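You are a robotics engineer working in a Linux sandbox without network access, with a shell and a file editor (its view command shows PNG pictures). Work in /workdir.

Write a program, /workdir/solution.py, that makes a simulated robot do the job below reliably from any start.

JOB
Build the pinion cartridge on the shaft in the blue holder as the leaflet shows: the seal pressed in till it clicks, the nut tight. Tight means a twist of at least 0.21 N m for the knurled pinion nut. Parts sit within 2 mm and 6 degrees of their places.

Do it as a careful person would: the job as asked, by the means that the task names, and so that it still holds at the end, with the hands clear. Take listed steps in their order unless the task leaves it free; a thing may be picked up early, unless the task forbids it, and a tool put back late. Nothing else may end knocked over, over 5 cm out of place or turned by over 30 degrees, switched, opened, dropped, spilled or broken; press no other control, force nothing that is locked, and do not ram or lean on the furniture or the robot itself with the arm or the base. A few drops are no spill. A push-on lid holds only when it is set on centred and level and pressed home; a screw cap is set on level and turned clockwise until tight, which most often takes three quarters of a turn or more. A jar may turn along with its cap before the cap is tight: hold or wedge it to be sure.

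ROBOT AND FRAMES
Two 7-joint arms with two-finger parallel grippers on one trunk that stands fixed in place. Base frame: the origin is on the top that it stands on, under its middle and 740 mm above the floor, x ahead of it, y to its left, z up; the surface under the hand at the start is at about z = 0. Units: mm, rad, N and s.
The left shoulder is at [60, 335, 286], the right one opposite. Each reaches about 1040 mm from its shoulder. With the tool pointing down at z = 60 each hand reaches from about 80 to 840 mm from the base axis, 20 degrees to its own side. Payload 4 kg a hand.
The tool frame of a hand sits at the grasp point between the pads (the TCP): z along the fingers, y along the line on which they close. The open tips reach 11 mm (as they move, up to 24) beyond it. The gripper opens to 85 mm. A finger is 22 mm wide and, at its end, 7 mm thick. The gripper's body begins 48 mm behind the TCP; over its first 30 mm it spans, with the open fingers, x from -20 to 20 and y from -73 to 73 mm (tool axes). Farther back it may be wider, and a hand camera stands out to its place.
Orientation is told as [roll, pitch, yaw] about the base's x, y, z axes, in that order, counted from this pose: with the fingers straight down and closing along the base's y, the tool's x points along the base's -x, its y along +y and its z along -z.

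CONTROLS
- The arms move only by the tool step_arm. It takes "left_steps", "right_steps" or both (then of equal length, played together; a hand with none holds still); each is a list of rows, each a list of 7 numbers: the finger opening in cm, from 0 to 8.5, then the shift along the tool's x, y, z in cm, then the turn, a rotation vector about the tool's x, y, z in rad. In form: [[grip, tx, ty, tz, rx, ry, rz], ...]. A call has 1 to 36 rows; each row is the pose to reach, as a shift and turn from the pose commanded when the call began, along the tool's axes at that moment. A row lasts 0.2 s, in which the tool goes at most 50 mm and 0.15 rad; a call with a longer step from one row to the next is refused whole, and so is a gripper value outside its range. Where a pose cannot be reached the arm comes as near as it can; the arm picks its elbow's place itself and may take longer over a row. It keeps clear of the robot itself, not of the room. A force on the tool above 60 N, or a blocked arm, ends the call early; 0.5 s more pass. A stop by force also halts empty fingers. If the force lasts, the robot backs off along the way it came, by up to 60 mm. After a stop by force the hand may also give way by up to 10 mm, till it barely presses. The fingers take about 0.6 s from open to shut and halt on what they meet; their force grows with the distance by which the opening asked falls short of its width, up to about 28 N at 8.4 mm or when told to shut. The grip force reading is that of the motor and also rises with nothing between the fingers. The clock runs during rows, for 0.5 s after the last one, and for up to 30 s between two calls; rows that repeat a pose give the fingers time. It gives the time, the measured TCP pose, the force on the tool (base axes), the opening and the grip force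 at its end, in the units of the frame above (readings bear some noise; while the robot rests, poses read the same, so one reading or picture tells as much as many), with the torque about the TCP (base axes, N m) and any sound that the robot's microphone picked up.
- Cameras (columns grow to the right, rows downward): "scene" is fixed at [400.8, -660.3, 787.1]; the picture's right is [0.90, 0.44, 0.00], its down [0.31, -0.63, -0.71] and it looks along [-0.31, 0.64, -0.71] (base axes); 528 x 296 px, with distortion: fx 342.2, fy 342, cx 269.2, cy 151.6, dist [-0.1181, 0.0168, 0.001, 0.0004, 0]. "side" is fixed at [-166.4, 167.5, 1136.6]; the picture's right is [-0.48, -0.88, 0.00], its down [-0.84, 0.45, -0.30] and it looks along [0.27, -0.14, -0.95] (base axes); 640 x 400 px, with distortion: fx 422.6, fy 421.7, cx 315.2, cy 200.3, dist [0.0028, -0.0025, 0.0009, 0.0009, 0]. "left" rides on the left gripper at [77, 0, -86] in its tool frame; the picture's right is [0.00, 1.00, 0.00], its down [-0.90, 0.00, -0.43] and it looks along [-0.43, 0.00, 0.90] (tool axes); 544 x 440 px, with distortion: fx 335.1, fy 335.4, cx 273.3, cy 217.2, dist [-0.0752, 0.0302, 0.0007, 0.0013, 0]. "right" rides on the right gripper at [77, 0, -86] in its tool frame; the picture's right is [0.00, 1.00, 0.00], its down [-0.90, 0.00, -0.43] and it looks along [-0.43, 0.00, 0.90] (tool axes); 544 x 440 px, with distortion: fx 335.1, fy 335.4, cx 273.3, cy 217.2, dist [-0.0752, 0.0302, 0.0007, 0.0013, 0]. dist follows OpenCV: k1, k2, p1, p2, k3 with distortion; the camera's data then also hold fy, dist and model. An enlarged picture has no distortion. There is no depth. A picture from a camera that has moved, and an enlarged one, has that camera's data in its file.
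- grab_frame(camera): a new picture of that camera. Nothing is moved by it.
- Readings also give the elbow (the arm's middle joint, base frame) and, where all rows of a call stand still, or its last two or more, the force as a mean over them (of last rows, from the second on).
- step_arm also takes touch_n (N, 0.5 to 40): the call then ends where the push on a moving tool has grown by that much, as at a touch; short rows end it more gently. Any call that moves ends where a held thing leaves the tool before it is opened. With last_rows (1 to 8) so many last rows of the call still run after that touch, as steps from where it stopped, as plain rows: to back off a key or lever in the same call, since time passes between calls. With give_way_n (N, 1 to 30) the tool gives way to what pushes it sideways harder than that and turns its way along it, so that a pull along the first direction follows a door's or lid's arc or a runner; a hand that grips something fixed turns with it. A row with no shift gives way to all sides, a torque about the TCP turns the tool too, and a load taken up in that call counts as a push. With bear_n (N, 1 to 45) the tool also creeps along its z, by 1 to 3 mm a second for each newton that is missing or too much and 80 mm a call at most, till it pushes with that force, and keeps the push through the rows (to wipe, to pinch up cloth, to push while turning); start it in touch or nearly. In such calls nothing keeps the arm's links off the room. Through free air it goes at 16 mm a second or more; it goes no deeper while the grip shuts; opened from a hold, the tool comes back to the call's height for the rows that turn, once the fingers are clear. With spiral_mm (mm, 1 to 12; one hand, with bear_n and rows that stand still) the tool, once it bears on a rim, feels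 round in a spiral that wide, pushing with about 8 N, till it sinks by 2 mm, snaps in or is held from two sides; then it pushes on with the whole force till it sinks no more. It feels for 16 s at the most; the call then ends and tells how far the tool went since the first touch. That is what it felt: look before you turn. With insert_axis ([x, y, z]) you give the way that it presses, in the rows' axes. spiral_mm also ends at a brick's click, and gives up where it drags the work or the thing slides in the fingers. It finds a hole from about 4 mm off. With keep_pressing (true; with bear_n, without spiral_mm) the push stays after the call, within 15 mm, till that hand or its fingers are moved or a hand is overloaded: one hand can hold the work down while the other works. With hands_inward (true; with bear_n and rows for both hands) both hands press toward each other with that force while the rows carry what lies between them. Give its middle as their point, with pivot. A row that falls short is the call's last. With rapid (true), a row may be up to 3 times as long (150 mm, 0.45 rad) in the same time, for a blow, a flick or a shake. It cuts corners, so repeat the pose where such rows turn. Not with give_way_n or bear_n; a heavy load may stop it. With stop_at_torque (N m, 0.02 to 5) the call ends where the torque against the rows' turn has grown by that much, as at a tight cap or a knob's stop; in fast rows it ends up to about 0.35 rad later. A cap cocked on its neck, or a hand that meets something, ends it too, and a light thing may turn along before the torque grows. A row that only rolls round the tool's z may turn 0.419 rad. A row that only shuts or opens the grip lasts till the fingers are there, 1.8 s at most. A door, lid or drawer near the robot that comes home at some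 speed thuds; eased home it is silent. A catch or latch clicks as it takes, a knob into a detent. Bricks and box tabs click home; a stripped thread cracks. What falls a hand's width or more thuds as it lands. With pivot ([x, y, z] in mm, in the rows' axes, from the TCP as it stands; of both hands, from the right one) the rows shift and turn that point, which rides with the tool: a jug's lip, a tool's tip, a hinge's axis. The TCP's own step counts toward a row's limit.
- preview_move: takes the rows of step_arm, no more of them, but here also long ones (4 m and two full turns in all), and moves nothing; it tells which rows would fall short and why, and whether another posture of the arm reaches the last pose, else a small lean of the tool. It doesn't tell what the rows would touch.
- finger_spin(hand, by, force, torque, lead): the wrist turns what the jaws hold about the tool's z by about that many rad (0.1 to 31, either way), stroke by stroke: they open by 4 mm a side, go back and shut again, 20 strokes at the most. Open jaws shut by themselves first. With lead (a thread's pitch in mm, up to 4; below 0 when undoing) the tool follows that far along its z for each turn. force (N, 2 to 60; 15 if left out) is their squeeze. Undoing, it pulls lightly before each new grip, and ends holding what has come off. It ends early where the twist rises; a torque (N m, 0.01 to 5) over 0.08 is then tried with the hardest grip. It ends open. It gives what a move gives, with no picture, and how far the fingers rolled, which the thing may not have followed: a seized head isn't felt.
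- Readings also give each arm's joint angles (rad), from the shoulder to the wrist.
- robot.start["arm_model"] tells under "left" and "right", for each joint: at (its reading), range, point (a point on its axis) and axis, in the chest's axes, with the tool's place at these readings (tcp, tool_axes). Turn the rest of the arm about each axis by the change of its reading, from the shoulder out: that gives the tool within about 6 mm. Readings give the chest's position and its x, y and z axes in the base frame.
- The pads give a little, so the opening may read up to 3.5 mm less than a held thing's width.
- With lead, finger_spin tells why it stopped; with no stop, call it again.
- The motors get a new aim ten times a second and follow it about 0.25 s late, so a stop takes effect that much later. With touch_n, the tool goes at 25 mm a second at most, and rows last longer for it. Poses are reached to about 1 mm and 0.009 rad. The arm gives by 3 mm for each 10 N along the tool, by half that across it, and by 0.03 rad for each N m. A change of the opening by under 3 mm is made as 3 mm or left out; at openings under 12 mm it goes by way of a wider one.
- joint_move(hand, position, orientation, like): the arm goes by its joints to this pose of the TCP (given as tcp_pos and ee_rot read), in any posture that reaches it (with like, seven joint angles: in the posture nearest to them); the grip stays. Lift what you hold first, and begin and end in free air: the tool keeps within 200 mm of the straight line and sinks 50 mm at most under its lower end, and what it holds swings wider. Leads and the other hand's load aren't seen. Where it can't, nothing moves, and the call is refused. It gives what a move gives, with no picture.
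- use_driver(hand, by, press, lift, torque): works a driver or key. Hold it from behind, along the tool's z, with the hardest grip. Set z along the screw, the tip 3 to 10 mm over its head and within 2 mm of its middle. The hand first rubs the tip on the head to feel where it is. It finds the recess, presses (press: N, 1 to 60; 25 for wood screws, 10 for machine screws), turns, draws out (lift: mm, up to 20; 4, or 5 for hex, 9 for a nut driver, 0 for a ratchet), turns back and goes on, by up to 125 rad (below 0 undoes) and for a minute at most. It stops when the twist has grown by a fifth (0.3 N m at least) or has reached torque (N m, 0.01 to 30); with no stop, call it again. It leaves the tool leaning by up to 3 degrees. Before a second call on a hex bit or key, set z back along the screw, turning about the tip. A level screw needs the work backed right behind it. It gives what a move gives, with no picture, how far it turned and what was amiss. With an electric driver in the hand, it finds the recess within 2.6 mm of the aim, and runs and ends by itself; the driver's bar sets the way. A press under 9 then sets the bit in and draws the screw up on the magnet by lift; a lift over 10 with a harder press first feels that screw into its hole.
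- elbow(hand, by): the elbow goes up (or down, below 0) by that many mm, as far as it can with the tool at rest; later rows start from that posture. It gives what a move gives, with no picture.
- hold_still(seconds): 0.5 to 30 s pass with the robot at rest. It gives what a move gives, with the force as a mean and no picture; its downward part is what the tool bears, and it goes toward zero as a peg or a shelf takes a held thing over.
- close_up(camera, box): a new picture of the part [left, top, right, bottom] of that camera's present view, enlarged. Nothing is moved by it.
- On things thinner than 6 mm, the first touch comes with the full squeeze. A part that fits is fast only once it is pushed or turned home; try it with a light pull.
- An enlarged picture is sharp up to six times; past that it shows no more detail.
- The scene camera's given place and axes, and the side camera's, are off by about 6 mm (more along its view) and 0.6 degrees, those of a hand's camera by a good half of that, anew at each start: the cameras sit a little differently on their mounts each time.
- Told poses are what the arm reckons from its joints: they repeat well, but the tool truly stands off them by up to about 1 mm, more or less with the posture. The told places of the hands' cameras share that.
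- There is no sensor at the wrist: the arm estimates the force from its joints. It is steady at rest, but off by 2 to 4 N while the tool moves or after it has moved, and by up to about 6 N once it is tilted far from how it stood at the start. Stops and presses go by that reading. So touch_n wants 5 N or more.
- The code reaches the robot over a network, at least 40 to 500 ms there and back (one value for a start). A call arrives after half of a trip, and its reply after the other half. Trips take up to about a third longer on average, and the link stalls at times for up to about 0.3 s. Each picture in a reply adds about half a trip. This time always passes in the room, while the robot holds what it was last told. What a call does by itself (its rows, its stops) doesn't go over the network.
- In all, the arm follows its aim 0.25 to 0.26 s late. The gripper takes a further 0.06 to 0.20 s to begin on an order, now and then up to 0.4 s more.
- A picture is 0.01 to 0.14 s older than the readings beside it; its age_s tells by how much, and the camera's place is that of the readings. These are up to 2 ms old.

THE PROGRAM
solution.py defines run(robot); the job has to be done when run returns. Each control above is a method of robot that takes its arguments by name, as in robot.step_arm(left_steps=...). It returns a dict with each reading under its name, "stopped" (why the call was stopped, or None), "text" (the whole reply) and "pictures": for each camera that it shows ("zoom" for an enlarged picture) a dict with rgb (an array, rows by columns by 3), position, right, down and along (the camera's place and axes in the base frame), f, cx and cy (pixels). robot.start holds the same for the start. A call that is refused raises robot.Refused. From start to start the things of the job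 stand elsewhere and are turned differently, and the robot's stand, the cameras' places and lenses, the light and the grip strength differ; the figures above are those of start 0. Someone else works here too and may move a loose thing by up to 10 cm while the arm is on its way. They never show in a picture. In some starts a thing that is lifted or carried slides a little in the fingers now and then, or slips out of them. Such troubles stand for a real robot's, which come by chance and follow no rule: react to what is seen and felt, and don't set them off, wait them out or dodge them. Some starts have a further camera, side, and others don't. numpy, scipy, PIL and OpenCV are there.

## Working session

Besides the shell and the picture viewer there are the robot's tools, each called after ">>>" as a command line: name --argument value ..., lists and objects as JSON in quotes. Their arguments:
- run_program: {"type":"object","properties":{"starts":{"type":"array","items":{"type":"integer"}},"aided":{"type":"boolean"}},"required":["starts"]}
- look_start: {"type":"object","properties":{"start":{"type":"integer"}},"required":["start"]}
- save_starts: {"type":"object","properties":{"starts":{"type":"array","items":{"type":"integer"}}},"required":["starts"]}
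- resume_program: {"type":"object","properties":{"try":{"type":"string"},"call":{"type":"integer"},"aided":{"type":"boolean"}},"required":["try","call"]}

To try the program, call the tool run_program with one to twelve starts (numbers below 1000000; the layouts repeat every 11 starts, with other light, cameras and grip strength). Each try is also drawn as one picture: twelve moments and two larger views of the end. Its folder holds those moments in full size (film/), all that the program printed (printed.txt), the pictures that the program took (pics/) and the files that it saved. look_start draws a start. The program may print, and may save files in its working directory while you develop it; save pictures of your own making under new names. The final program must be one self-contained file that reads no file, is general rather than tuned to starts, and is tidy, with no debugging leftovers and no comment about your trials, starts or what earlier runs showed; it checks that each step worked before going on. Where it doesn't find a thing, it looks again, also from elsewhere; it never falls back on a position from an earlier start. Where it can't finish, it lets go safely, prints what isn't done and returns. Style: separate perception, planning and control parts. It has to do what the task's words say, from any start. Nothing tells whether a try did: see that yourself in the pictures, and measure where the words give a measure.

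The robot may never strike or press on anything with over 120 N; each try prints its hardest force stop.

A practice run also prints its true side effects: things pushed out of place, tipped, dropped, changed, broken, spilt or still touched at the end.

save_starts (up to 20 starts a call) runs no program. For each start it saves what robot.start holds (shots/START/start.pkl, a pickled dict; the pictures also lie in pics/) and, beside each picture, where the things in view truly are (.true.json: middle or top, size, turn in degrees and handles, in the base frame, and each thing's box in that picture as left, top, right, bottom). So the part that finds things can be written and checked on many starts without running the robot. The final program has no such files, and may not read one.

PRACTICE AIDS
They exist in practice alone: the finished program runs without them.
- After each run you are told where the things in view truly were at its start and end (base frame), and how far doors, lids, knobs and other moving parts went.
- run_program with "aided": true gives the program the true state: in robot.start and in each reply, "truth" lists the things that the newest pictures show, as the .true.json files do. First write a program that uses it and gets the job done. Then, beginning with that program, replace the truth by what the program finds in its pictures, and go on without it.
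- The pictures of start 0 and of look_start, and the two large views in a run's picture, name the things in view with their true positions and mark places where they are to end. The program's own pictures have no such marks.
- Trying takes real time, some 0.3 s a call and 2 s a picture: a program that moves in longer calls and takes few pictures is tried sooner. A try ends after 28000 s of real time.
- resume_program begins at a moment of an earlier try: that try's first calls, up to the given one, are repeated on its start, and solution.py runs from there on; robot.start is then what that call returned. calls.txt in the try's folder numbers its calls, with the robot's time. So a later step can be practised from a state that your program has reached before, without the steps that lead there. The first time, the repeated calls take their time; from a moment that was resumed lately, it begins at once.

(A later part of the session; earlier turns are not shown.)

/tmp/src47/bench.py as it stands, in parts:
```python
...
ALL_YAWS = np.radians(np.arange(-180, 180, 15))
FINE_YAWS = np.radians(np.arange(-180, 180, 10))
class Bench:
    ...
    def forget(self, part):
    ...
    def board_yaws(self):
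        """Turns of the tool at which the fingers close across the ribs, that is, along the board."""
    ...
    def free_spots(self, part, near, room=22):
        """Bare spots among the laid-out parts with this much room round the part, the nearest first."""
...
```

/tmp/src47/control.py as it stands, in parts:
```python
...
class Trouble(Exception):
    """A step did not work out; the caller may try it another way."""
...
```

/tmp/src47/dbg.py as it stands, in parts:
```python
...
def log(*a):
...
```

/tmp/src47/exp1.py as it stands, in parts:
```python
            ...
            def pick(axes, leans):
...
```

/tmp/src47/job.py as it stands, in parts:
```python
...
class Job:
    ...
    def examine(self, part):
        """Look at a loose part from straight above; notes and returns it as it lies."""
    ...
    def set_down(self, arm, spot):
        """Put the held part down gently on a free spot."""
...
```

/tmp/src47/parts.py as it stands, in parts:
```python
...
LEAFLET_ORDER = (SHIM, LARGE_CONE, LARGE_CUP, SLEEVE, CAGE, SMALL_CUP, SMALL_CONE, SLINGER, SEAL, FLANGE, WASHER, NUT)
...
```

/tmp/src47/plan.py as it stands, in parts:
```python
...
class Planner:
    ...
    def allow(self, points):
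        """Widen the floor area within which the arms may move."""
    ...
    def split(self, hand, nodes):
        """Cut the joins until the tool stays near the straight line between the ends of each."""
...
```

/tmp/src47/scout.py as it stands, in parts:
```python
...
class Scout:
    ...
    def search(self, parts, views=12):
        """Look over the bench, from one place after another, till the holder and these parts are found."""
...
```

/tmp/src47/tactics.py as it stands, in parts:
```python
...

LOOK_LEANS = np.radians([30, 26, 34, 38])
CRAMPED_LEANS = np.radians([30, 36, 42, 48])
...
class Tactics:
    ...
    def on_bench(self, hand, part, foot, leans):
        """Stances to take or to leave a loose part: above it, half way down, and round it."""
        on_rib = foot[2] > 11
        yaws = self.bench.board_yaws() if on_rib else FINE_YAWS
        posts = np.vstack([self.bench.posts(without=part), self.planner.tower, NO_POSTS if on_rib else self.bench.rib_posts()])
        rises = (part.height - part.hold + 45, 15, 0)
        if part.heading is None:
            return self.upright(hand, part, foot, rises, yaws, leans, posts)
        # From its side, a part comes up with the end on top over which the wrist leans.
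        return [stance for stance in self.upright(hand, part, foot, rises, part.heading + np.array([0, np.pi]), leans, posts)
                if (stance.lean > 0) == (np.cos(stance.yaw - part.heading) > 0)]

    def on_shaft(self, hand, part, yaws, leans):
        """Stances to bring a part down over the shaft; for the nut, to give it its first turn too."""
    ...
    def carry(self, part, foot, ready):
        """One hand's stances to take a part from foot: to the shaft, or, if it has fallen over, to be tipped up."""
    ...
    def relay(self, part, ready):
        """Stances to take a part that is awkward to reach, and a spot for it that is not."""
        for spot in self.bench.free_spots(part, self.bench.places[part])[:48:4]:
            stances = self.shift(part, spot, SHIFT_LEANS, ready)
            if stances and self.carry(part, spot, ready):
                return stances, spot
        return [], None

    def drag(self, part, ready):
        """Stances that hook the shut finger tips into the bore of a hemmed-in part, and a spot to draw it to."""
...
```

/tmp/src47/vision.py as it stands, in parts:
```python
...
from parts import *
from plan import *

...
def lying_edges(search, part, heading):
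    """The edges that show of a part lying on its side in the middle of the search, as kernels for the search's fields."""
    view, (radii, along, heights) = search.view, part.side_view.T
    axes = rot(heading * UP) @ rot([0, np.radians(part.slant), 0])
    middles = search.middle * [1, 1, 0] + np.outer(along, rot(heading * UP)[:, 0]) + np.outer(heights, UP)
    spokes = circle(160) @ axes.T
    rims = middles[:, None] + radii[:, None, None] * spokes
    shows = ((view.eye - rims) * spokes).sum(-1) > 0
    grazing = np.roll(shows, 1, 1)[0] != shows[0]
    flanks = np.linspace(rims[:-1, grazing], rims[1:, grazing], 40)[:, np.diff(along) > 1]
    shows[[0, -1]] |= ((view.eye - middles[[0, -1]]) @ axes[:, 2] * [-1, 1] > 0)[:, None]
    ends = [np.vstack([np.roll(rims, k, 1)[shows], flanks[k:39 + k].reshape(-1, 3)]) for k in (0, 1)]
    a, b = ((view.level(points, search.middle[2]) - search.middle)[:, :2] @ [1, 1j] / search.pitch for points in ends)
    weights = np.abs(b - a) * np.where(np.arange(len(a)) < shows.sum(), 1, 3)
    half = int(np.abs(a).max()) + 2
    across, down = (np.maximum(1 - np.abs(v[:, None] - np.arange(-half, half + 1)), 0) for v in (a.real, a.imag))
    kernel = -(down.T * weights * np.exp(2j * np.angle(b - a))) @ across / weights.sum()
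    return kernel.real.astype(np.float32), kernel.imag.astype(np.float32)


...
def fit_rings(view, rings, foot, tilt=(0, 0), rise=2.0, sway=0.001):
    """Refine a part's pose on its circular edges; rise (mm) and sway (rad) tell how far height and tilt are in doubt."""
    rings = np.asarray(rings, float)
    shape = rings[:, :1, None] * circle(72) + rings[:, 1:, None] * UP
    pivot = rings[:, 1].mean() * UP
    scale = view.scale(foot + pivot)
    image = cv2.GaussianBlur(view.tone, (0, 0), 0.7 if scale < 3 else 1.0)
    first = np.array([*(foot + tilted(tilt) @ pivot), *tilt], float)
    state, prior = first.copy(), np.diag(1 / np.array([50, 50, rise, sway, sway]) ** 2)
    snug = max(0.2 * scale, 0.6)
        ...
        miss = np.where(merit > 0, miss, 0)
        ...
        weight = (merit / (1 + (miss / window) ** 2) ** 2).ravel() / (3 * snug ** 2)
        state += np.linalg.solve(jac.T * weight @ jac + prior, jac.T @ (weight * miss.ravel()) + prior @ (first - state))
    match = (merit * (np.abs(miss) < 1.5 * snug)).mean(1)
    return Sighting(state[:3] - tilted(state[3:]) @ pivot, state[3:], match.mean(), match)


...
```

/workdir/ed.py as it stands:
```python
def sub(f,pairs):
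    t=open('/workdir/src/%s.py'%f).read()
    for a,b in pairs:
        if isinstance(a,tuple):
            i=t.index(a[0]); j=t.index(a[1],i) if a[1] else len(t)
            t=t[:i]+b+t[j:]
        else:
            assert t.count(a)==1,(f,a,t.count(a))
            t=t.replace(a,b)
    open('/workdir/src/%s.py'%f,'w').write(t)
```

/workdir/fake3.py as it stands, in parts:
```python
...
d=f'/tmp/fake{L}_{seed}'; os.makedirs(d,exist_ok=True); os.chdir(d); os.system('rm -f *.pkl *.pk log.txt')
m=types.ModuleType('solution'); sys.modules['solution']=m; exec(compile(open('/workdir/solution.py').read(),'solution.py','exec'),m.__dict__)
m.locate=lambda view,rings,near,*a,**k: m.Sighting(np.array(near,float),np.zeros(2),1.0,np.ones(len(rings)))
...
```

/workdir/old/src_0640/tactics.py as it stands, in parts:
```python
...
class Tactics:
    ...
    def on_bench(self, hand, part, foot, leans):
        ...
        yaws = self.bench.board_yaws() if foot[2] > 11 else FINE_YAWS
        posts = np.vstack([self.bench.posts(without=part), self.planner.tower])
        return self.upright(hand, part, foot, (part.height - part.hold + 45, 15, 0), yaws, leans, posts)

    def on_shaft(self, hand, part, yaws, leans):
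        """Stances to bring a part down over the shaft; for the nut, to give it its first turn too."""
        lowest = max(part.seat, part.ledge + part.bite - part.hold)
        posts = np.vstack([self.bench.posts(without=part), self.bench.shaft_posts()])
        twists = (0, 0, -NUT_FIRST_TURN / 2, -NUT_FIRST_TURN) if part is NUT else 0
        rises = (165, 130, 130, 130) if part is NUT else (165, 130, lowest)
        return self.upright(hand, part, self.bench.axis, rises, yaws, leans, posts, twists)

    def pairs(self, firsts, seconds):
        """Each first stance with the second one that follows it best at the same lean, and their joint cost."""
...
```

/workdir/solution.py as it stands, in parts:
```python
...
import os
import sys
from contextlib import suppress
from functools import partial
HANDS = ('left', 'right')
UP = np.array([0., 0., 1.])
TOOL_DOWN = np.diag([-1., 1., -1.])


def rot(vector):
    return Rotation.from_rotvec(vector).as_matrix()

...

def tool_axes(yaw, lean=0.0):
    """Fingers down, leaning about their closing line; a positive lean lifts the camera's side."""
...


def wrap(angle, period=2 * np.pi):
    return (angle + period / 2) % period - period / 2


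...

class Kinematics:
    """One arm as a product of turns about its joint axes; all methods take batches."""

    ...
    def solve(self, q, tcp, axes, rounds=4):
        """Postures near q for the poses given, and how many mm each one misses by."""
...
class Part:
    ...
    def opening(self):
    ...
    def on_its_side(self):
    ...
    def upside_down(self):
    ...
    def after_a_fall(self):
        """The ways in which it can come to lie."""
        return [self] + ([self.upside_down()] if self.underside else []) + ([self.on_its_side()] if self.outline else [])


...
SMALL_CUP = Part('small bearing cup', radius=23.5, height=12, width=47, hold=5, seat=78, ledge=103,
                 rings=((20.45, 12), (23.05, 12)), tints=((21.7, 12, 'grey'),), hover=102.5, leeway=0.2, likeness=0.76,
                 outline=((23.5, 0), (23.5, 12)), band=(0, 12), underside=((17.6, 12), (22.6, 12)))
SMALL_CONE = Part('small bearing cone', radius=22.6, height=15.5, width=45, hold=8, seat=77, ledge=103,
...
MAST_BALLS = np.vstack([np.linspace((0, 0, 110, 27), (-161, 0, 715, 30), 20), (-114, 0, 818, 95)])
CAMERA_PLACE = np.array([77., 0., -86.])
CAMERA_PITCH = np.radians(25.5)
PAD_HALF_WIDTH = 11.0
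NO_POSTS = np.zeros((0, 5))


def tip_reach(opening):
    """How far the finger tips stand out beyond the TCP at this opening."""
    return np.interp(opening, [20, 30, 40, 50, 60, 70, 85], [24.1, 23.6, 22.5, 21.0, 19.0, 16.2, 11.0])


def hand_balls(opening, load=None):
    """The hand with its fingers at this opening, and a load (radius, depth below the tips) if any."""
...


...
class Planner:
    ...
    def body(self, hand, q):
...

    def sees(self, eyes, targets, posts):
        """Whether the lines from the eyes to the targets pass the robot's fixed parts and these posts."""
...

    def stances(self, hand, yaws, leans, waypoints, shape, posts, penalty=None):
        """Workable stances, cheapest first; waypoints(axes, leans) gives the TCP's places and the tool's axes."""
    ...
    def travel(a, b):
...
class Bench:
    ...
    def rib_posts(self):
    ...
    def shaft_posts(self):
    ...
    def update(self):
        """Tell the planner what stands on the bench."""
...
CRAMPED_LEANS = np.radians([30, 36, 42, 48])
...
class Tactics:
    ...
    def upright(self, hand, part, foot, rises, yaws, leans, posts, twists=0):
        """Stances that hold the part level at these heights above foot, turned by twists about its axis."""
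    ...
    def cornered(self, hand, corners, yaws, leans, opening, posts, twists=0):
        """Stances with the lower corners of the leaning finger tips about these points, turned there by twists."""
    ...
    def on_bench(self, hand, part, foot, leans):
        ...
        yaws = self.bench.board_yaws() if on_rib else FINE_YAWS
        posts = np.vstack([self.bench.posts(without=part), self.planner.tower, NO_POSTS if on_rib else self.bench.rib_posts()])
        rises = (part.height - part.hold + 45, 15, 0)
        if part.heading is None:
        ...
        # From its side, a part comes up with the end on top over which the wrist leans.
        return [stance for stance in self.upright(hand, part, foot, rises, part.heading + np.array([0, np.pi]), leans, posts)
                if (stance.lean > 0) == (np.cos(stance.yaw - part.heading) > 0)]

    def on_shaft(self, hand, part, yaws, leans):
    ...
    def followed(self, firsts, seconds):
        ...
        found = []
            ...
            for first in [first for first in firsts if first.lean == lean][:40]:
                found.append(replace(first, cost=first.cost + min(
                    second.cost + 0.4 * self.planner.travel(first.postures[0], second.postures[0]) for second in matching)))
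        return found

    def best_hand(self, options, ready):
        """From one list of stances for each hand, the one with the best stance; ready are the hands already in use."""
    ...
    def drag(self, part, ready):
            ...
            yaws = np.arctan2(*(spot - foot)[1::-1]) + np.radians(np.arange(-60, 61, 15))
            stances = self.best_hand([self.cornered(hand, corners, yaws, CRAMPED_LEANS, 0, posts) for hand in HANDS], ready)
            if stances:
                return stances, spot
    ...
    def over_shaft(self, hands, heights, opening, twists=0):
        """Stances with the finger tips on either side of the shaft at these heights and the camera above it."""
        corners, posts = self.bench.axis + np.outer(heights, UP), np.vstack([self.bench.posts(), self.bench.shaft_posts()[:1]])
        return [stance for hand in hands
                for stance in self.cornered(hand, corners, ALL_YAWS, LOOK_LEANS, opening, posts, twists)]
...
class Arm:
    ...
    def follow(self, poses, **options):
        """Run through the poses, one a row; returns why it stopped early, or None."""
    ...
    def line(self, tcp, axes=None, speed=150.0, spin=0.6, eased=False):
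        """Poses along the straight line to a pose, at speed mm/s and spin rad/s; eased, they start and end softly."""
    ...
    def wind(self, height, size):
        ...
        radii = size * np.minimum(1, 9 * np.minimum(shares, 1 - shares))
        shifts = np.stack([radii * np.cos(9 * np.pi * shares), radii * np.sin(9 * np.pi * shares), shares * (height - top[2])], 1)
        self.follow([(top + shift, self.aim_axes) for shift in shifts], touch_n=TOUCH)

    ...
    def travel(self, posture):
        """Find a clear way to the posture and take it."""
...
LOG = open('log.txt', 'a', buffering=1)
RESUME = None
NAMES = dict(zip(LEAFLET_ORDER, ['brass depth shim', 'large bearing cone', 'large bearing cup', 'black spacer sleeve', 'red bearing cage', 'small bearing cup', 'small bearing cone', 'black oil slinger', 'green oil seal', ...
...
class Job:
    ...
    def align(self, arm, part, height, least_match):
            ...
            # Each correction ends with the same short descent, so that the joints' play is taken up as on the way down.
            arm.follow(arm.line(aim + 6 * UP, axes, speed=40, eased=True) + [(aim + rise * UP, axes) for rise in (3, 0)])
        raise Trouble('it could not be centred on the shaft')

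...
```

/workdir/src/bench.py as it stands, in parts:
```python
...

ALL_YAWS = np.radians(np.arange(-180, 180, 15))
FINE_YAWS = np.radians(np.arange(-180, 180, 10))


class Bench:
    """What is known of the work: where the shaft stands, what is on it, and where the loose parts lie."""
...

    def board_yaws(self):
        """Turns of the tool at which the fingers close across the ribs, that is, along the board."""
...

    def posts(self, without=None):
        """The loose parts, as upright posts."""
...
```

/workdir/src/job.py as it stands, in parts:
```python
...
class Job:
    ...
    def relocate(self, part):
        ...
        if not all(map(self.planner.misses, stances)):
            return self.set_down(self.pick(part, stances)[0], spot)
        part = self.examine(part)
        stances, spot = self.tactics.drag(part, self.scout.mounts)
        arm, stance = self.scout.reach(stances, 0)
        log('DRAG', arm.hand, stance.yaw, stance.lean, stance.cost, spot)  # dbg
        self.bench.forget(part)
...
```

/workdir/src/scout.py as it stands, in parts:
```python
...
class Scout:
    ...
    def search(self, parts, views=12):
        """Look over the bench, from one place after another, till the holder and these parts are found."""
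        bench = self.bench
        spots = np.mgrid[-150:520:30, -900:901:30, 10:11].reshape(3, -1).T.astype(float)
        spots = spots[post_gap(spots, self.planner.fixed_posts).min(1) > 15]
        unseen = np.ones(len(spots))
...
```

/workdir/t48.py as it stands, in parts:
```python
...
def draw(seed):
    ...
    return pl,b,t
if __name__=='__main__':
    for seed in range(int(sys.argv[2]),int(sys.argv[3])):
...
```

```bash
cd /workdir && python3 lg.py 35_122 'DONE find' 'slipped' c | cut -c1-230; python3 - <<'E'
import glob,re
for d in sorted(glob.glob('runs/03[59]_start*')+glob.glob('runs/046_start*')):
    L=open(d+'/log.txt').read().split('\n'); out=[]
    for name in ('brass shim','oil slinger','washer'):
        idx=[i for i,l in enumerate(L) if l.endswith('sight_loose '+name)]
        if len(idx)<2: continue
        ws=[re.search(r' w ([\d.]+) ([\d.]+)',l).groups() for l in L[idx[-1]:idx[-1]+30] if ' w ' in l and ('step_arm' in l or 'joint_move' in l)][:5]
        out.append(' '.join(w for w,_ in ws)+' f'+ws[0][1] if ws else '')
    print(d[5:],' | '.join(out))
E
```

```text
===== DONE find the holder and the parts ck 1 call 25 t 35.4 cpu 15
   26 joint_move right  t 39.5 [193.3,-559.1,464.6] [0.0,-0.004,-0.51] F [0.2,0.6,-2.5] w 85.1 0.2
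   27 joint_move left  t 42.3 [468.8,-55.3,517.3] [-0.436,0.152,0.527] F [-0.5,1.0,0.0] w 85.1 0.0
   28 joint_move left  t 44.8 [214.2,-398.0,283.0] [0.003,0.694,0.783] F [-2.0,0.8,-0.2] w 85.1 0.1
   29 joint_move left  t 46.3 [214.2,-398.1,173.2] [0.0,0.7,0.782] F [-1.4,1.4,-0.5] w 85.1 0.0
   30 left  t 47.1 [214.1,-398.2,173.5] [0.0,0.698,0.782] F [-0.8,1.8,-0.8] w 85.1 0.1
    truth 32 [[33.0,-110.0,16.0],-75.0,0,[15.0,16.0]]
calib [181.87,-427.64,135.4] 0.994
   33 left  t 50.2 [217.1,-402.5,174.5] [-0.415,0.58,0.108] F [-2.0,0.1,0.4] w 85.1 0.2
    truth 35 [[33.0,-110.0,16.0],-75.0,0,[15.0,16.0]]
calib [181.57,-427.17,135.23] 0.978
   36 left  t 53.2 [214.7,-397.6,172.8] [0.0,0.694,0.785] F [0.5,0.5,-0.3] w 85.1 0.1
   37 left  t 54.9 [209.4,-395.1,173.5] [0.42,0.579,1.464] F [-1.4,1.4,0.3] w 85.1 0.0
    truth 39 [[33.0,-110.0,16.0],-75.0,0,[15.0,16.0]]
calib [182.0,-427.66,135.69] 0.995
   40 left  t 57.9 [239.0,-422.6,172.4] [-0.002,0.7,0.784] F [-2.6,1.2,1.3] w 85.1 0.0
    truth 42 [[33.0,-110.0,16.0],-75.0,0,[15.0,16.0]]
calib [181.63,-427.45,135.64] 0.995
   43 left  t 60.5 [189.7,-372.7,173.1] [-0.005,0.702,0.787] F [-2.0,-0.8,0.4] w 85.1 0.1
    truth 45 [[33.0,-110.0,16.0],-75.0,0,[15.0,16.0]]
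calib [181.78,-427.76,135.51] 0.981
   46 left  t 63.3 [232.0,-379.8,234.1] [0.0,0.7,0.789] F [-0.3,-0.1,-0.8] w 85.1 0.2
    truth 48 [[33.0,-110.0,16.0],-75.0,0,[15.0,16.0]]
calib [181.83,-427.57,134.95] 0.993
calibrated left 6 [-0.943,-0.323,3.795,-0.001,0.002,-0.001] [180.37,-429.16,132.01] 6
   49 left  t 65.9 [232.1,-379.8,233.9] [-0.002,0.702,0.787] F [-0.3,-0.2,-0.8] w 52.4 0.0
   50 joint_move left  t 67.7 [233.3,-292.6,295.4] [-0.091,0.602,0.661] F [-1.4,-0.1,-0.2] w 52.4 0.1
   51 joint_move left  t 70.6 [42.2,-110.4,82.5] [-0.002,0.525,0.253] F [-2.2,1.6,0.2] w 52.4 0.0
pick left 0.255 0.524 2.519 [1.25,0.66,0.0,1.93,-0.81,0.76,2.29]
    truth 53 [[33.0,-110.0,16.0],-75.0,0,[15.0,16.0]]
loose [34.33,-109.67,15.53] 0.978 [0.990,0.970]
   54 left  t 73.1 [43.0,-107.4,48.8] [0.0,0.525,0.253] F [-1.1,0.7,-0.1] w 52.4 0.1
   55 left {'touch_n': 6.0} t 74.5 [42.9,-107.4,34.1] [0.0,0.525,0.253] F [-0.7,0.7,0.0] w 52.4 0.1
    truth 57 [[33.0,-110.0,16.0],-75.0,0,[15.0,16.0]]
loose [34.29,-109.76,15.88] 0.985 [0.990,0.980]
   58 left  t 77.1 [42.8,-107.3,34.1] [0.0,0.525,0.253] F [-1.9,1.1,0.1] w 20.3 0.1 stopped in row 2 (left hand): the held thing left the tool
TROUBLE fit the brass shim the fingers closed to 20 mm,which is not its width
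   59 left  t 79.1 [43.2,-107.1,195.5] [-0.003,0.524,0.253] F [-0.7,0.0,-1.0] w 20.3 0.2
   60 left  t 81.1 [42.9,-107.0,194.8] [0.0,0.526,0.253] F [-1.2,-0.1,-0.8] w 85.1 0.1
   61 joint_move left  t 82.9 [139.4,-91.5,275.8] [-0.005,0.368,0.099] F [-1.2,1.2,0.2] w 85.1 0.1
    truth 63 [[29.0,-115.0,16.0],-69.0,0,[15.0,16.0]]
survey left [97.71,-95.69,379.26] None
    truth 64 [[29.0,-115.0,16.0],-69.0,0,[15.0,16.0]]
recognise [30.16,-114.94,15.0] brass shim 0.973 [0.990,0.990] 12.522
   65 left  t 87.5 [138.9,-91.6,275.3] [-0.004,0.368,0.099] F [-1.2,1.1,0.2] w 52.4 0.0
   66 joint_move left  t 89.5 [38.9,-115.6,81.9] [0.003,0.524,-0.092] F [-0.5,0.0,1.5] w 52.4 0.1
pick left -0.094 0.524 2.975 [1.29,0.74,0.0,1.73,-0.6,0.97,2.37]
    truth 68 [[29.0,-115.0,16.0],-69.0,0,[15.0,16.0]]
loose [30.47,-115.18,15.59] 0.985 [0.990,0.980]
   69 left  t 92.0 [39.4,-116.2,49.2] [0.003,0.524,-0.092] F [-1.3,1.4,0.7] w 52.4 0.1
   70 left {'touch_n': 6.0} t 93.4 [39.6,-116.2,34.3] [0.003,0.524,-0.09] F [-1.8,1.1,0.0] w 52.4 0.1
    truth 72 [[29.0,-115.0,16.0],-69.0,0,[15.0,16.0]]
loose [30.25,-115.26,16.07] 0.986 [0.990,0.980]
   73 left  t 96.3 [39.6,-116.2,35.4] [0.002,0.524,-0.092] F [-2.4,1.2,4.6] w 36.4 31.1
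   74 left  t 98.3 [39.1,-116.5,48.9] [0.002,0.524,-0.092] F [-1.0,0.9,1.3] w 36.0 30.7
   75 left  t 100.2 [39.0,-115.6,82.0] [0.002,0.522,-0.092] F [-1.4,0.5,-1.2] w 20.3 0.0 stopped in row 7 (left hand): the held thing left the tool
035_start121 37.2 37.2 37.2 37.2 37.2 f29.2 | 40.7 40.7 40.7 40.7 40.7 f29.8 | 29.3 29.3 29.3 29.3 29.3 f29.3
035_start122 36.4 36.0 20.3 52.4 52.4 f31.1
035_start123 37.3 37.3 37.3 37.3 37.3 f33.8 | 56.4 56.4 56.4 56.4 f0.1
035_start124 37.2 37.2 37.2 37.2 37.2 f42.6 | 40.8 40.8 40.8 40.8 40.8 f42.7 | 29.1 29.1 29.1 29.1 29.1 f42.3
035_start125 36.8 36.8 36.8 36.8 36.8 f39.7 | 40.7 40.7 40.7 40.5 40.5 f39.7 | 29.2 29.2 29.2 29.2 29.2 f39.6
035_start126 37.1 37.1 37.1 37.1 37.1 f33.9 | 40.8 40.8 40.8 40.8 40.8 f34.3 | 29.2 29.2 29.2 29.2 29.2 f34.1
035_start127 37.3 37.3 37.3 37.3 37.3 f44.7 | 40.8 40.8 40.8 40.8 40.8 f44.9
035_start128 37.1 37.1 37.1 37.1 37.1 f28.6
035_start129 36.6 36.6 36.6 36.6 36.6 f30.2 | 41.1 41.1 41.1 41.1 40.7 f30.9 | 29.2 29.2 29.2 29.2 29.2 f30.5
035_start130 37.3 37.3 37.3 37.3 37.3 f34.9 | 41.2 41.2 41.2 41.2 41.2 f34.8 | 29.2 29.2 29.2 29.2 29.2 f35.0
035_start131 37.2 37.2 37.2 37.2 37.2 f27.9
039_start132 37.2 37.2 37.2 37.2 37.2 f40.8 | 41.3 41.3 41.3 58.8 41.3 f40.6 | 29.3 29.3 29.3 29.3 29.3 f41.0
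039_start133 37.1 37.1 37.1 37.1 37.1 f33.9
039_start134 37.1 37.1 37.1 37.1 37.1 f37.8 | 41.3 41.3 41.3 59.3 59.3 f37.9 | 29.2 29.2 29.2 29.2 29.2 f38.2
039_start135 37.3 37.3 37.3 37.3 37.3 f34.1 | 41.2 41.2 41.2 59.1 59.1 f34.5 | 29.7 29.7 29.7 29.7 29.7 f34.8
039_start136 37.2 37.2 37.2 37.2 37.2 f35.6
039_start137 37.2 37.2 37.2 37.2 37.2 f36.5
039_start138 37.1 37.1 37.1 37.1 37.1 f32.8 | 41.2 41.2 41.2 41.2 41.2 f33.1 | 29.6 29.6 29.6 29.6 29.6 f32.8
039_start139 37.2 37.2 37.2 37.2 37.2 f36.4 | 41.1 41.1 41.1 41.1 41.1 f35.7 | 29.1 29.1 29.1 29.1 29.1 f35.9
039_start140 37.2 37.2 37.2 37.2 37.2 f33.9 | 41.2 41.2 41.2 41.2 41.2 f33.4 | 29.2 29.2 29.2 29.2 29.2 f34.3
039_start141 37.2 37.2 37.2 37.2 37.2 f29.6 | 41.0 41.0 41.0 41.0 41.0 f30.4 | 29.3 29.3 29.3 29.3 29.3 f29.4
039_start142 37.1 37.1 37.1 37.1 37.1 f26.6 | 41.2 41.2 41.2 41.2 41.2 f27.0 | 29.6 29.6 29.6 29.6 29.6 f27.0
039_start143 37.2 37.2 37.2 37.2 37.2 f30.8 | 41.2 41.2 41.2 41.2 41.2 f31.1 | 29.3 29.3 29.3 29.3 29.3 f30.9
046_start144 37.2 37.2 37.2 85.2 37.2 f31.1 | 41.2 41.2 41.2 59.2 41.2 f30.4 | 29.2 29.2 29.2 69.6 29.2 f31.1
046_start145 37.1 37.1 37.1 37.1 37.1 f32.6 | 41.2 41.2 41.2 41.2 41.2 f32.8 | 29.6 29.6 29.6 29.6 29.6 f32.6
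046_start146 37.2 37.2 37.2 37.2 37.2 f42.9 | 41.2 41.2 41.2 58.8 58.8 f42.5 | 29.2 29.2 29.2 29.2 29.2 f43.0
046_start147 37.1 37.1 37.1 37.1 37.1 f29.7 | 41.3 41.3 41.3 59.1 41.3 f30.6 | 29.7 29.7 29.7 29.0 29.0 f30.1
046_start148 37.2 37.2 37.2 37.2 37.2 f44.5 | 41.2 41.2 41.2 41.2 41.2 f44.8 | 29.1 29.1 29.1 29.1 29.1 f44.7
046_start149 37.2 37.2 37.2 37.2 37.2 f28.6 | 41.2 41.2 41.2 41.2 41.2 f28.9 | 29.2 29.2 29.2 29.2 29.2 f28.5
046_start150 37.2 37.2 37.2 37.2 37.2 f33.6 | 41.1 41.1 41.1 41.1 41.1 f33.6 | 29.6 29.6 29.6 29.6 29.6 f33.3
046_start151 37.2 37.2 37.2 37.2 37.2 f34.7 | 41.1 41.1 41.1 41.1 41.1 f35.0 | 29.1 29.1 29.1 29.1 29.1 f34.6
046_start152 37.3 37.3 37.3 37.0 37.0 f38.9 | 41.2 41.2 41.2 41.2 41.2 f38.7 | 29.0 29.0 29.0 29.0 29.0 f38.7
046_start153 37.2 37.2 37.2 37.2 37.2 f43.7 | 41.2 41.2 41.2 41.2 41.2 f43.3 | 29.3 29.3 29.3 29.3 29.3 f44.0
046_start154 37.2 37.2 37.2 37.2 37.2 f42.4 | 41.2 41.2 41.2 41.2 41.2 f42.4 | 29.2 29.2 29.2 29.2 29.2 f42.0
046_start155 37.1 37.1 37.1 37.1 37.1 f40.8 | 41.1 41.1 41.1 59.2 41.1 f40.1 | 29.6 29.6 29.6 70.7 29.6 f40.9
```

```bash
cd /workdir && python3 - <<'E'
from ed import sub
sub('kin',[(("def tool_axes(", "def wrap("), ""),
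 ("TOOL_DOWN = np.diag([-1., 1., -1.])\n", "TOOL_DOWN = np.diag([-1., 1., -1.])\nCAMERA_PLACE = np.array([77., 0., -86.])\nCAMERA_PITCH = np.radians(25.5)\nPAD_HALF_WIDTH = 11.0\n"),
 ("class Kinematics:", '''def tip_reach(opening):
    """How far the finger tips stand out beyond the TCP at this opening."""
    return np.interp(opening, [20, 30, 40, 50, 60, 70, 85], [24.1, 23.6, 22.5, 21.0, 19.0, 16.2, 11.0])


class Kinematics:''')])
sub('plan',[("CAMERA_PLACE = np.array([77., 0., -86.])\nCAMERA_PITCH = np.radians(25.5)\nPAD_HALF_WIDTH = 11.0\n",""),
 (("def tip_reach(","def hand_balls("),""),
 (("    def sees(","    def stances("),"")])
sub('parts',[("""                 rings=((20.45, 12), (23.05, 12)), tints=((21.7, 12, 'grey'),), hover=102.5, leeway=0.2, likeness=0.76,
""","""                 rings=((20.45, 12), (23.05, 12)), tints=((21.7, 12, 'grey'),), hover=102.5, leeway=0.2, likeness=0.76,
"""),
("""        return [self] + ([self.upside_down()] if self.underside else []) + ([self.on_its_side()] if self.outline else [])
""","""        ways = [self, self.underside and self.upside_down(), self.outline and self.on_its_side()]
        return [way for way in ways if way]
""")])
sub('tactics',[("""        posts = np.vstack([self.bench.posts(without=part), self.planner.tower, NO_POSTS if on_rib else self.bench.rib_posts()])
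""","""        ribs = NO_POSTS if on_rib else self.bench.rib_posts()
        posts = np.vstack([self.bench.posts(without=part), self.planner.tower, ribs])
"""),
("""        return [stance for stance in self.upright(hand, part, foot, rises, part.heading + np.array([0, np.pi]), leans, posts)
                if (stance.lean > 0) == (np.cos(stance.yaw - part.heading) > 0)]
""","""        stances = self.upright(hand, part, foot, rises, part.heading + np.array([0, np.pi]), leans, posts)
        return [stance for stance in stances if (stance.lean > 0) == (np.cos(stance.yaw - part.heading) > 0)]
"""),
("""                found.append(replace(first, cost=first.cost + min(
                    second.cost + 0.4 * self.planner.travel(first.postures[0], second.postures[0]) for second in matching)))
""","""                onward = min(second.cost + 0.4 * self.planner.travel(first.postures[0], second.postures[0])
                             for second in matching)
                found.append(replace(first, cost=first.cost + onward))
"""),
("""            stances = self.best_hand([self.cornered(hand, corners, yaws, CRAMPED_LEANS, 0, posts) for hand in HANDS], ready)
""","""            options = [self.cornered(hand, corners, yaws, CRAMPED_LEANS, 0, posts) for hand in HANDS]
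            stances = self.best_hand(options, ready)
"""),
("""        corners, posts = self.bench.axis + np.outer(heights, UP), np.vstack([self.bench.posts(), self.bench.shaft_posts()[:1]])
""","""        corners = self.bench.axis + np.outer(heights, UP)
        posts = np.vstack([self.bench.posts(), self.bench.shaft_posts()[:1]])
""")])
sub('control',[("""        shifts = np.stack([radii * np.cos(9 * np.pi * shares), radii * np.sin(9 * np.pi * shares), shares * (height - top[2])], 1)
""","""        angles = 9 * np.pi * shares
        shifts = np.stack([radii * np.cos(angles), radii * np.sin(angles), shares * (height - top[2])], 1)
""")])
sub('vision',[('''"""The edges that show of a part lying on its side in the middle of the search, as kernels for the search's fields."""''','''"""The edges that show of a part on its side in the middle of the search, as kernels for the search's fields."""'''),
('''"""Refine a part's pose on its circular edges; rise (mm) and sway (rad) tell how far height and tilt are in doubt."""''','''"""Refine a part's pose on its circular edges; rise (mm) and sway (rad) are the doubts about height and tilt."""'''),
("""        state += np.linalg.solve(jac.T * weight @ jac + prior, jac.T @ (weight * miss.ravel()) + prior @ (first - state))
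""","""        pull = jac.T @ (weight * miss.ravel()) + prior @ (first - state)
        state += np.linalg.solve(jac.T * weight @ jac + prior, pull)
""")])
sub('job',[("""            arm.follow(arm.line(aim + 6 * UP, axes, speed=40, eased=True) + [(aim + rise * UP, axes) for rise in (3, 0)])
""","""            descent = [(aim + rise * UP, axes) for rise in (3, 0)]
            arm.follow(arm.line(aim + 6 * UP, axes, speed=40, eased=True) + descent)
"""),("import sys\n","")])
E
cat > build.py <<'E'
"""python3 build.py [dbg [checkpoint [experiment]]]"""
import sys,re
HEAD = '''"""Builds the pinion cartridge on the shaft in the blue holder.

The hand cameras find the holder and the twelve parts, and are calibrated on the shaft's tip. In the leaflet's order,
each part is taken with leaning fingers, so that the camera looks down its bore, centred on the shaft by sight, felt
down to its seat and inspected. The seal is pressed till it clicks, and the nut is turned till the wrist feels the
torque. A part that has been moved or has fallen is looked for, set upright if need be, and fetched again.

Units are mm, rad and N, in the robot's base frame, unless a name or a comment says otherwise.
"""
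from contextlib import suppress
from copy import copy
from dataclasses import dataclass, replace
from functools import partial

import cv2
import numpy as np
from scipy.ndimage import gaussian_filter1d
from scipy.optimize import least_squares
from scipy.sparse.csgraph import dijkstra
from scipy.spatial import Delaunay
from scipy.spatial.transform import Rotation
'''
TITLES = dict(kin='Models: the robot', parts='Models: the parts', vision='Perception: reading pictures',
              plan='Planning: postures and paths', bench='Planning: the state of the bench', tactics='Planning: a stance for each step',
              control='Control: one arm', scout='Control: placing the hands and their cameras', job='Control: the job')
def build(dbg=False,resume=None,extra=()):
    names='kin parts vision plan bench tactics control'.split()+['dbg']*dbg+['scout','job']+list(extra)
    head=HEAD;body=[]
    for n in names:
        rest=[]
        for l in open(f'src/{n}.py').read().split('\n'):
            if re.match(r'from (kin|plan|control|parts|vision|scout|job|dbg|bench|tactics) import',l): continue
            if l.endswith('# dbg') and not dbg: continue
            if re.match(r'(import|from) \S+',l):
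                if n not in TITLES and l+'\n' not in head: head+=l+'\n'
            else: rest.append(l)
        text='\n'.join(rest).strip('\n')
        gap='\n\n\n' if re.match('def|class|@',text) else '\n\n'
        body.append((('# ---- %s '%TITLES[n]).ljust(120,'-')+gap if n in TITLES else '')+text)
    t=head+'\n\n'+'\n\n\n'.join(body)+'\n'
    return t.replace('RESUME = None','RESUME = %r'%resume) if resume else t
if __name__=='__main__':
    a=sys.argv[1:]
    open('solution.py','w').write(build(bool(a),a[1] if len(a)>1 and a[1] else None,a[2:]))
E
sed -i 's/^from plan import \*$/from kin import */' src/vision.py
cat > lint.py <<'E'
import ast,re,collections,builtins
src=open('solution.py').read(); tree=ast.parse(src)
for i,l in enumerate(src.split('\n'),1):
    if len(l)>120 or l!=l.rstrip(): print('line',i,len(l))
words=collections.Counter(n.id for n in ast.walk(tree) if isinstance(n,ast.Name) and isinstance(n.ctx,ast.Load))
words.update(n.attr for n in ast.walk(tree) if isinstance(n,ast.Attribute) and isinstance(n.ctx,ast.Load))
top=set(dir(builtins))
for n in tree.body:
    if isinstance(n,(ast.FunctionDef,ast.ClassDef)): top.add(n.name)
    elif isinstance(n,ast.Assign): top|={t.id for t in n.targets}
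    elif isinstance(n,(ast.Import,ast.ImportFrom)): top|={a.asname or a.name for a in n.names}
for n in top-set(dir(builtins)):
    if not words[n]: print('unused top',n)
for n in ast.walk(tree):
    if isinstance(n,ast.Attribute) and isinstance(n.ctx,ast.Store) and not words[n.attr]: print('unused attr',n.attr)
    if isinstance(n,ast.AnnAssign) and not words[n.target.id]: print('unused field',n.target.id)
def check(f):
    st={x.id for x in ast.walk(f) if isinstance(x,ast.Name) and isinstance(x.ctx,ast.Store)}|{a.arg for a in ast.walk(f) if isinstance(a,ast.arg)}|{x.name for x in ast.walk(f) if isinstance(x,(ast.FunctionDef,ast.ExceptHandler)) and x is not f and x.name}
    ld={x.id for x in ast.walk(f) if isinstance(x,ast.Name) and isinstance(x.ctx,ast.Load)}
    for v in st-ld-{'_','self'}: print('unused local',f.name,v)
    for v in ld-st-top: print('undefined',f.name,v)
    if not words[f.name] and not f.name.startswith('__'): print('unused function',f.name)
for n in tree.body:
    for f in ([n] if isinstance(n,ast.FunctionDef) else [m for m in getattr(n,'body',[]) if isinstance(m,ast.FunctionDef)] if isinstance(n,ast.ClassDef) else []): check(f)
print(len(src.split('\n')),'lines')
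E
python3 build.py && python3 -c "import solution" && python3 lint.py; grep -c . t48.out; grep -E "NONE|R|D" t48.out
```

```text
unused top run
unused function run
1828 lines
23
4 [180. 370.] l6 l3 l3 l5 l2 r0 r0 l7 r0 r0 NONE[washer [-16. 456.] g84] l5
9 [ 180. -430.] l3 r4 l3 l1 l0 r1 r1 l5 r2 r1 NONE[washer [ -19. -282.] g29] r1
13 [ 180. -430.] l3 l2 l1 l1 l0 r3 r1 l2 r1 r1 Rl12 r1
```

```bash
cd /workdir && cat > t49.py <<'E'
import sys; seeds=[(int(a.split(':')[0]),int(a.split(':')[1])) for a in sys.argv[1:]]; sys.argv=['x']
from t48 import *
for seed,k in seeds:
    pl,b,t=draw(seed); p=LEAFLET_ORDER[k]
    for q in LEAFLET_ORDER[:k]: b.forget(q); b.fitted.append(q)
    b.update(); base=b.board_yaws()[2] if p.shelf else 0
    print(seed,p.name,b.places[p].round(),b.tip[:2],'board yaw',np.degrees(base).round())
    for hand in HANDS:
        for lean in (-40,-30,-20,-10,0,10,18,30,44,52):
            yaws=base+np.radians(np.arange(-180,180,10))
            posts=np.vstack([b.posts(without=p),pl.tower])
            st=t.upright(hand,p,b.places[p],(p.height-p.hold+45,15,0),yaws,[np.radians(lean)],posts)
            if st: print('  ',hand,lean,sorted({int(round(np.degrees(s.yaw-base))) for s in st}),'shaft',len(t.on_shaft(hand,p,ALL_YAWS,[np.radians(lean)])))
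E
python3 t49.py 9:10 13:10 4:10; grep -c . t48.out; grep -E "NONE|R|D" t48.out
```

```text
9 washer [ -19. -282.   15.] [ 180. -430.] board yaw -16.0
   left -40 [-90, -80] shaft 36
   left -30 [-80, -70, -60, -50] shaft 38
   left -20 [-80, -70, -60, -50, -40, -30] shaft 26
   left -10 [-70, 40] shaft 0
   left 30 [100, 110, 120, 130] shaft 38
   left 44 [90] shaft 39
   left 52 [80, 90] shaft 45
   right -40 [-90, -80] shaft 104
   right 44 [90] shaft 108
   right 52 [80, 90] shaft 108
13 washer [   6. -252.   15.] [ 180. -430.] board yaw -8.0
   left -40 [-120, -110, -100, -90] shaft 36
   left -30 [-120, -110, -100, -90, -80, -70, -60, -50] shaft 38
   left -20 [-110, -100, -90, -80, -70, -60, -50, -40, -30, -20] shaft 26
   left -10 [-100, -90, 0, 10] shaft 0
   left 30 [60, 70, 80, 90, 100, 110, 120, 130] shaft 38
   left 44 [50, 60, 70, 80] shaft 39
   left 52 [50, 60, 70, 80] shaft 45
   right -40 [-120, -110, -100, -90] shaft 104
   right -30 [-70, -60, -50] shaft 97
   right 30 [110, 120, 130] shaft 94
   right 44 [50, 60, 70, 80] shaft 108
   right 52 [50, 60, 70, 80] shaft 108
4 washer [-16. 456.  15.] [180. 370.] board yaw -12.0
   left -40 [-140, -130, -120, -110, -100, -90, -80, -70, -60] shaft 103
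   left -30 [-110, -100, -90, -80, -70, -60, -50] shaft 91
   left -20 [-70, -60, -50, -40, -30] shaft 66
   left 30 [70, 80, 90, 100, 110, 120, 130] shaft 87
   left 44 [40, 50, 60, 70, 80, 90, 100, 110, 120] shaft 103
   left 52 [30, 40, 50, 60, 70, 80, 90, 100, 110, 120] shaft 104
   right -40 [80, 90] shaft 37
   right -30 [80] shaft 38
   right -20 [60, 70, 80] shaft 36
   right 18 [-110, -100] shaft 45
   right 30 [-100] shaft 38
   right 44 [-90] shaft 38
25
4 [180. 370.] l6 l3 l3 l5 l2 r0 r0 l7 r0 r0 NONE[washer [-16. 456.] g84] l5
9 [ 180. -430.] l3 r4 l3 l1 l0 r1 r1 l5 r2 r1 NONE[washer [ -19. -282.] g29] r1
13 [ 180. -430.] l3 l2 l1 l1 l0 r3 r1 l2 r1 r1 Rl12 r1
```

```bash
cd /workdir && python3 - <<'E'
from ed import sub
sub('bench',[(("    def board_yaws(self):","    def posts(self"),'''    def free_ribs(self):
        return [foot for part, foot in self.first_places.items() if part.shelf and part in self.fitted]

    def board_yaw(self):
        """The turn of the tool at which the fingers close across the ribs, that is, along the board."""
        ribs = self.rib_posts()[:, :2]
        x, y = np.linalg.svd(ribs - ribs.mean(0))[2][0]
        return np.arctan2(x, -y)

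'''),
("ALL_YAWS = np.radians(np.arange(-180, 180, 15))\nFINE_YAWS = np.radians(np.arange(-180, 180, 10))\n\n\n","")])
sub('tactics',[("LOOK_LEANS = ","ALL_YAWS = np.radians(np.arange(-180, 180, 15))\nFINE_YAWS = np.radians(np.arange(-180, 180, 10))\nRIB_YAWS = FINE_YAWS[np.abs(np.cos(FINE_YAWS)) > 0.75]\nLOOK_LEANS = "),
(("        on_rib = foot[2] > 11\n","        # From its side"),'''        posts = np.vstack([self.bench.posts(without=part), self.planner.tower])
        rises = (part.height - part.hold + 45, 15, 0)
        if foot[2] > 11:
            # On a rib, a part is best taken with the fingers closing squarely across that.
            square = self.bench.board_yaw()
            stances = [replace(stance, cost=stance.cost + 14 * max(abs(wrap(stance.yaw - square, np.pi)) - 0.35, 0))
                       for stance in self.upright(hand, part, foot, rises, square + RIB_YAWS, leans, posts)]
            return sorted(stances, key=lambda stance: stance.cost)
        posts = np.vstack([posts, self.bench.rib_posts()])
        if part.heading is None:
            return self.upright(hand, part, foot, rises, FINE_YAWS, leans, posts)
'''),
("""        for spot in self.bench.free_spots(part, self.bench.places[part])[:48:4]:
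""","""        bench = self.bench
        for spot in bench.free_ribs() if part.shelf else bench.free_spots(part, bench.places[part])[:48:4]:
""")])
sub('job',[("""            return self.set_down(self.pick(part, stances)[0], spot)
        part = self.examine(part)
""","""            return self.set_down(self.pick(part, stances)[0], spot)
        if part.shelf or part.heading is not None:
            raise Trouble('no hand can get round it')
        part = self.examine(part)
""")])
E
sed -n 50,72p src/tactics.py; python3 - <<'E'
import sys; sys.argv=['x']
from t48 import *
for seed,k in [(9,10),(13,10),(4,10)]:
    pl,b,t=draw(seed); p=LEAFLET_ORDER[k]
    for q in LEAFLET_ORDER[:k]: b.forget(q); b.fitted.append(q)
    b.update()
    st=t.carry(p,b.places[p],HANDS); print([(s.hand,round(np.degrees(s.lean)),round(np.degrees(s.yaw-b.board_yaw())),round(s.cost,1)) for s in st[:3]])
    st,spot=t.relay(p,HANDS); print('R',spot,[(s.hand,round(np.degrees(s.lean)),round(np.degrees(s.yaw-b.board_yaw())),round(s.cost,1)) for s in st[:3]])
E
grep -c . t48.out; grep -E "NONE|R|D" t48.out
```

```text
    def on_bench(self, hand, part, foot, leans):
        """Stances to take or to leave a loose part: above it, half way down, and round it."""
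        posts = np.vstack([self.bench.posts(without=part), self.planner.tower])
        rises = (part.height - part.hold + 45, 15, 0)
        if foot[2] > 11:
            # On a rib, a part is best taken with the fingers closing squarely across that.
            square = self.bench.board_yaw()
            stances = [replace(stance, cost=stance.cost + 14 * max(abs(wrap(stance.yaw - square, np.pi)) - 0.35, 0))
                       for stance in self.upright(hand, part, foot, rises, square + RIB_YAWS, leans, posts)]
            return sorted(stances, key=lambda stance: stance.cost)
        posts = np.vstack([posts, self.bench.rib_posts()])
        if part.heading is None:
            return self.upright(hand, part, foot, rises, FINE_YAWS, leans, posts)
        # From its side, a part comes up with the end on top over which the wrist leans.
        stances = self.upright(hand, part, foot, rises, part.heading + np.array([0, np.pi]), leans, posts)
        return [stance for stance in stances if (stance.lean > 0) == (np.cos(stance.yaw - part.heading) > 0)]

    def on_shaft(self, hand, part, yaws, leans):
        """Stances to bring a part down over the shaft; for the nut, to give it its first turn too."""
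        posts = np.vstack([self.bench.posts(without=part), self.bench.shaft_posts()])
        twists = (0, 0, -NUT_FIRST_TURN / 2, -NUT_FIRST_TURN) if part is NUT else 0
        rises = (165, 130, 130, 130) if part is NUT else (165, 130, part.lowest)
[]
R [  14.35141694 -168.85681104   15.        ] [('left', -10, 40, np.float64(15.4)), ('left', -10, 40, np.float64(15.9)), ('left', -10, 40, np.float64(16.6))]
[]
R [  22.19222579 -133.84143775   15.        ] [('left', -10, 0, np.float64(10.4)), ('left', -10, 10, np.float64(10.4)), ('left', -10, 0, np.float64(10.8))]
[('left', 44, 40, np.float64(10.7)), ('left', 44, 40, np.float64(10.9)), ('left', 44, 40, np.float64(11.7))]
R [  8.96217254 567.38312901  15.        ] [('left', 40, 40, np.float64(11.0)), ('left', 40, 40, np.float64(11.8)), ('left', -20, -30, np.float64(17.0))]
30
4 [180. 370.] l6 l3 l3 l5 l2 r0 r0 l7 r0 r0 NONE[washer [-16. 456.] g84] l5
9 [ 180. -430.] l3 r4 l3 l1 l0 r1 r1 l5 r2 r1 NONE[washer [ -19. -282.] g29] r1
13 [ 180. -430.] l3 l2 l1 l1 l0 r3 r1 l2 r1 r1 Rl12 r1
28 [ 180. -430.] l3 r3 l1 l1 l0 r1 r1 l2 r1 r1 Rl14 r1
29 [120. -20.] l3 l1 l1 NONE[spacer sleeve [   5. -404.] g27] l0 r0 l1 l2 l0 r1 l1 r0
```

```bash
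cd /workdir && python3 - <<'E'
from ed import sub
sub('bench',[("""        xs = [foot[0] for foot in self.places.values()] + [self.tip[0]]
        self.planner.strip = np.array([min(xs) - 70, max(xs) + 70])
""","""        feet = np.array([self.tip, *self.places.values()])[:, :2]
        self.planner.allow(np.vstack([feet - 100, feet + 100]))
        self.planner.strip = np.array([feet[:, 0].min() - 70, feet[:, 0].max() + 70])
""")])
E
cat > t50.py <<'E'
import sys; seeds=[(int(a.split(':')[0]),int(a.split(':')[1])) for a in sys.argv[1:]]; sys.argv=['x']
from t48 import *
for seed,k in seeds:
    pl,b,t=draw(seed); p=LEAFLET_ORDER[k]
    for q in LEAFLET_ORDER[:k]: b.forget(q); b.fitted.append(q)
    b.update(); print(seed,p.name,b.places[p].round(),pl.room.round().tolist())
    show=lambda st:[(s.hand,round(np.degrees(s.lean)),round(np.degrees(s.yaw)),round(float(s.cost),1)) for s in st[:3]]
    print('C',show(t.carry(p,b.places[p],HANDS)))
    st,spot=t.relay(p,HANDS); print('R',spot,show(st))
    st,spot=t.drag(p,HANDS); print('D',spot,show(st))
E
python3 t50.py 29:3; grep -c . t48.out; top -bn1 | head -12
```

```text
29 spacer sleeve [   5. -404.    0.] [[-210.0, -625.0], [592.0, 450.0]]
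C []
R None []
D None []
33
top - 12:44:24 up 12:08,  0 users,  load average: 1.17, 0.86, 0.54
Tasks: 81 total, 3 running, 78 sleep, 0 d-sleep, 0 stopped, 0 zombie
%Cpu(s): 50.0 us,  0.0 sy,  0.0 ni, 50.0 id,  0.0 wa,  0.0 hi,  0.0 si,  0.0 st 
MiB Mem :   3984.7 total,   3155.0 free,    413.0 used,    668.0 buff/cache     
MiB Swap:      0.0 total,      0.0 free,      0.0 used.   3571.7 avail Mem 

  PID USER      PR  NI    VIRT    RES    SHR S  %CPU  %MEM     TIME+ COMMAND
10917 agent     20   0  330580 121584  39892 R  98.6   3.0   6:02.90 python3.13
11203 agent     20   0    8484   5604   3348 R   4.9   0.1   0:00.01 top
    1 root      10 -10   67552  14476   9956 S   0.0   0.4   3:30.92 process_a+
    2 root      20   0       0      0      0 S   0.0   0.0   0:00.02 kthreadd
    3 root      20   0       0      0      0 S   0.0   0.0   0:00.00 pool_work+
```

```bash
cd /workdir && pkill -f t48.py; cp t48.out t48a.out; python3 - <<'E'
from ed import sub
sub('job',[("""            except Trouble as trouble:
                print(f'Trying to {name}: {trouble}.')
                log('TROUBLE', name, trouble)  # dbg
""","""            except Exception as trouble:    # whatever the fault, the hands have to let go safely
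                print(f'Trying to {name}: {trouble}.')
                log('TROUBLE', name, trouble, '' if isinstance(trouble, Trouble) else traceback.format_exc())  # dbg
""")])
sub('dbg',[("import sys\n","import sys\nimport traceback\n")])
E
python3 build.py && python3 -c "import solution" && python3 lint.py && cp -r src old/src_047 && rm -rf /tmp/src47 && cp -r src /tmp/src47 && (OMP_NUM_THREADS=1 nohup nice python3 t48.py /tmp/src47 30 200 > t48.out 2>&1 &) ; sed -n 1,40p solution.py; grep -n "log(\|dbg\|spy" solution.py
```

```text
unused top run
unused function run
1837 lines
"""Builds the pinion cartridge on the shaft in the blue holder.

The hand cameras find the holder and the twelve parts, and are calibrated on the shaft's tip. In the leaflet's order,
each part is taken with leaning fingers, so that the camera looks down its bore, centred on the shaft by sight, felt
down to its seat and inspected. The seal is pressed till it clicks, and the nut is turned till the wrist feels the
torque. A part that has been moved or has fallen is looked for, set upright if need be, and fetched again.

Units are mm, rad and N, in the robot's base frame, unless a name or a comment says otherwise.
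"""
from contextlib import suppress
from copy import copy
from dataclasses import dataclass, replace
from functools import partial

import cv2
import numpy as np
from scipy.ndimage import gaussian_filter1d
from scipy.optimize import least_squares
from scipy.sparse.csgraph import dijkstra
from scipy.spatial import Delaunay
from scipy.spatial.transform import Rotation


# ---- Models: the robot -----------------------------------------------------------------------------------------------

HANDS = ('left', 'right')
UP = np.array([0., 0., 1.])
TOOL_DOWN = np.diag([-1., 1., -1.])
CAMERA_PLACE = np.array([77., 0., -86.])
CAMERA_PITCH = np.radians(25.5)
PAD_HALF_WIDTH = 11.0


def rot(vector):
    return Rotation.from_rotvec(vector).as_matrix()


def rotvec(matrix):
    return Rotation.from_matrix(matrix).as_rotvec()
```

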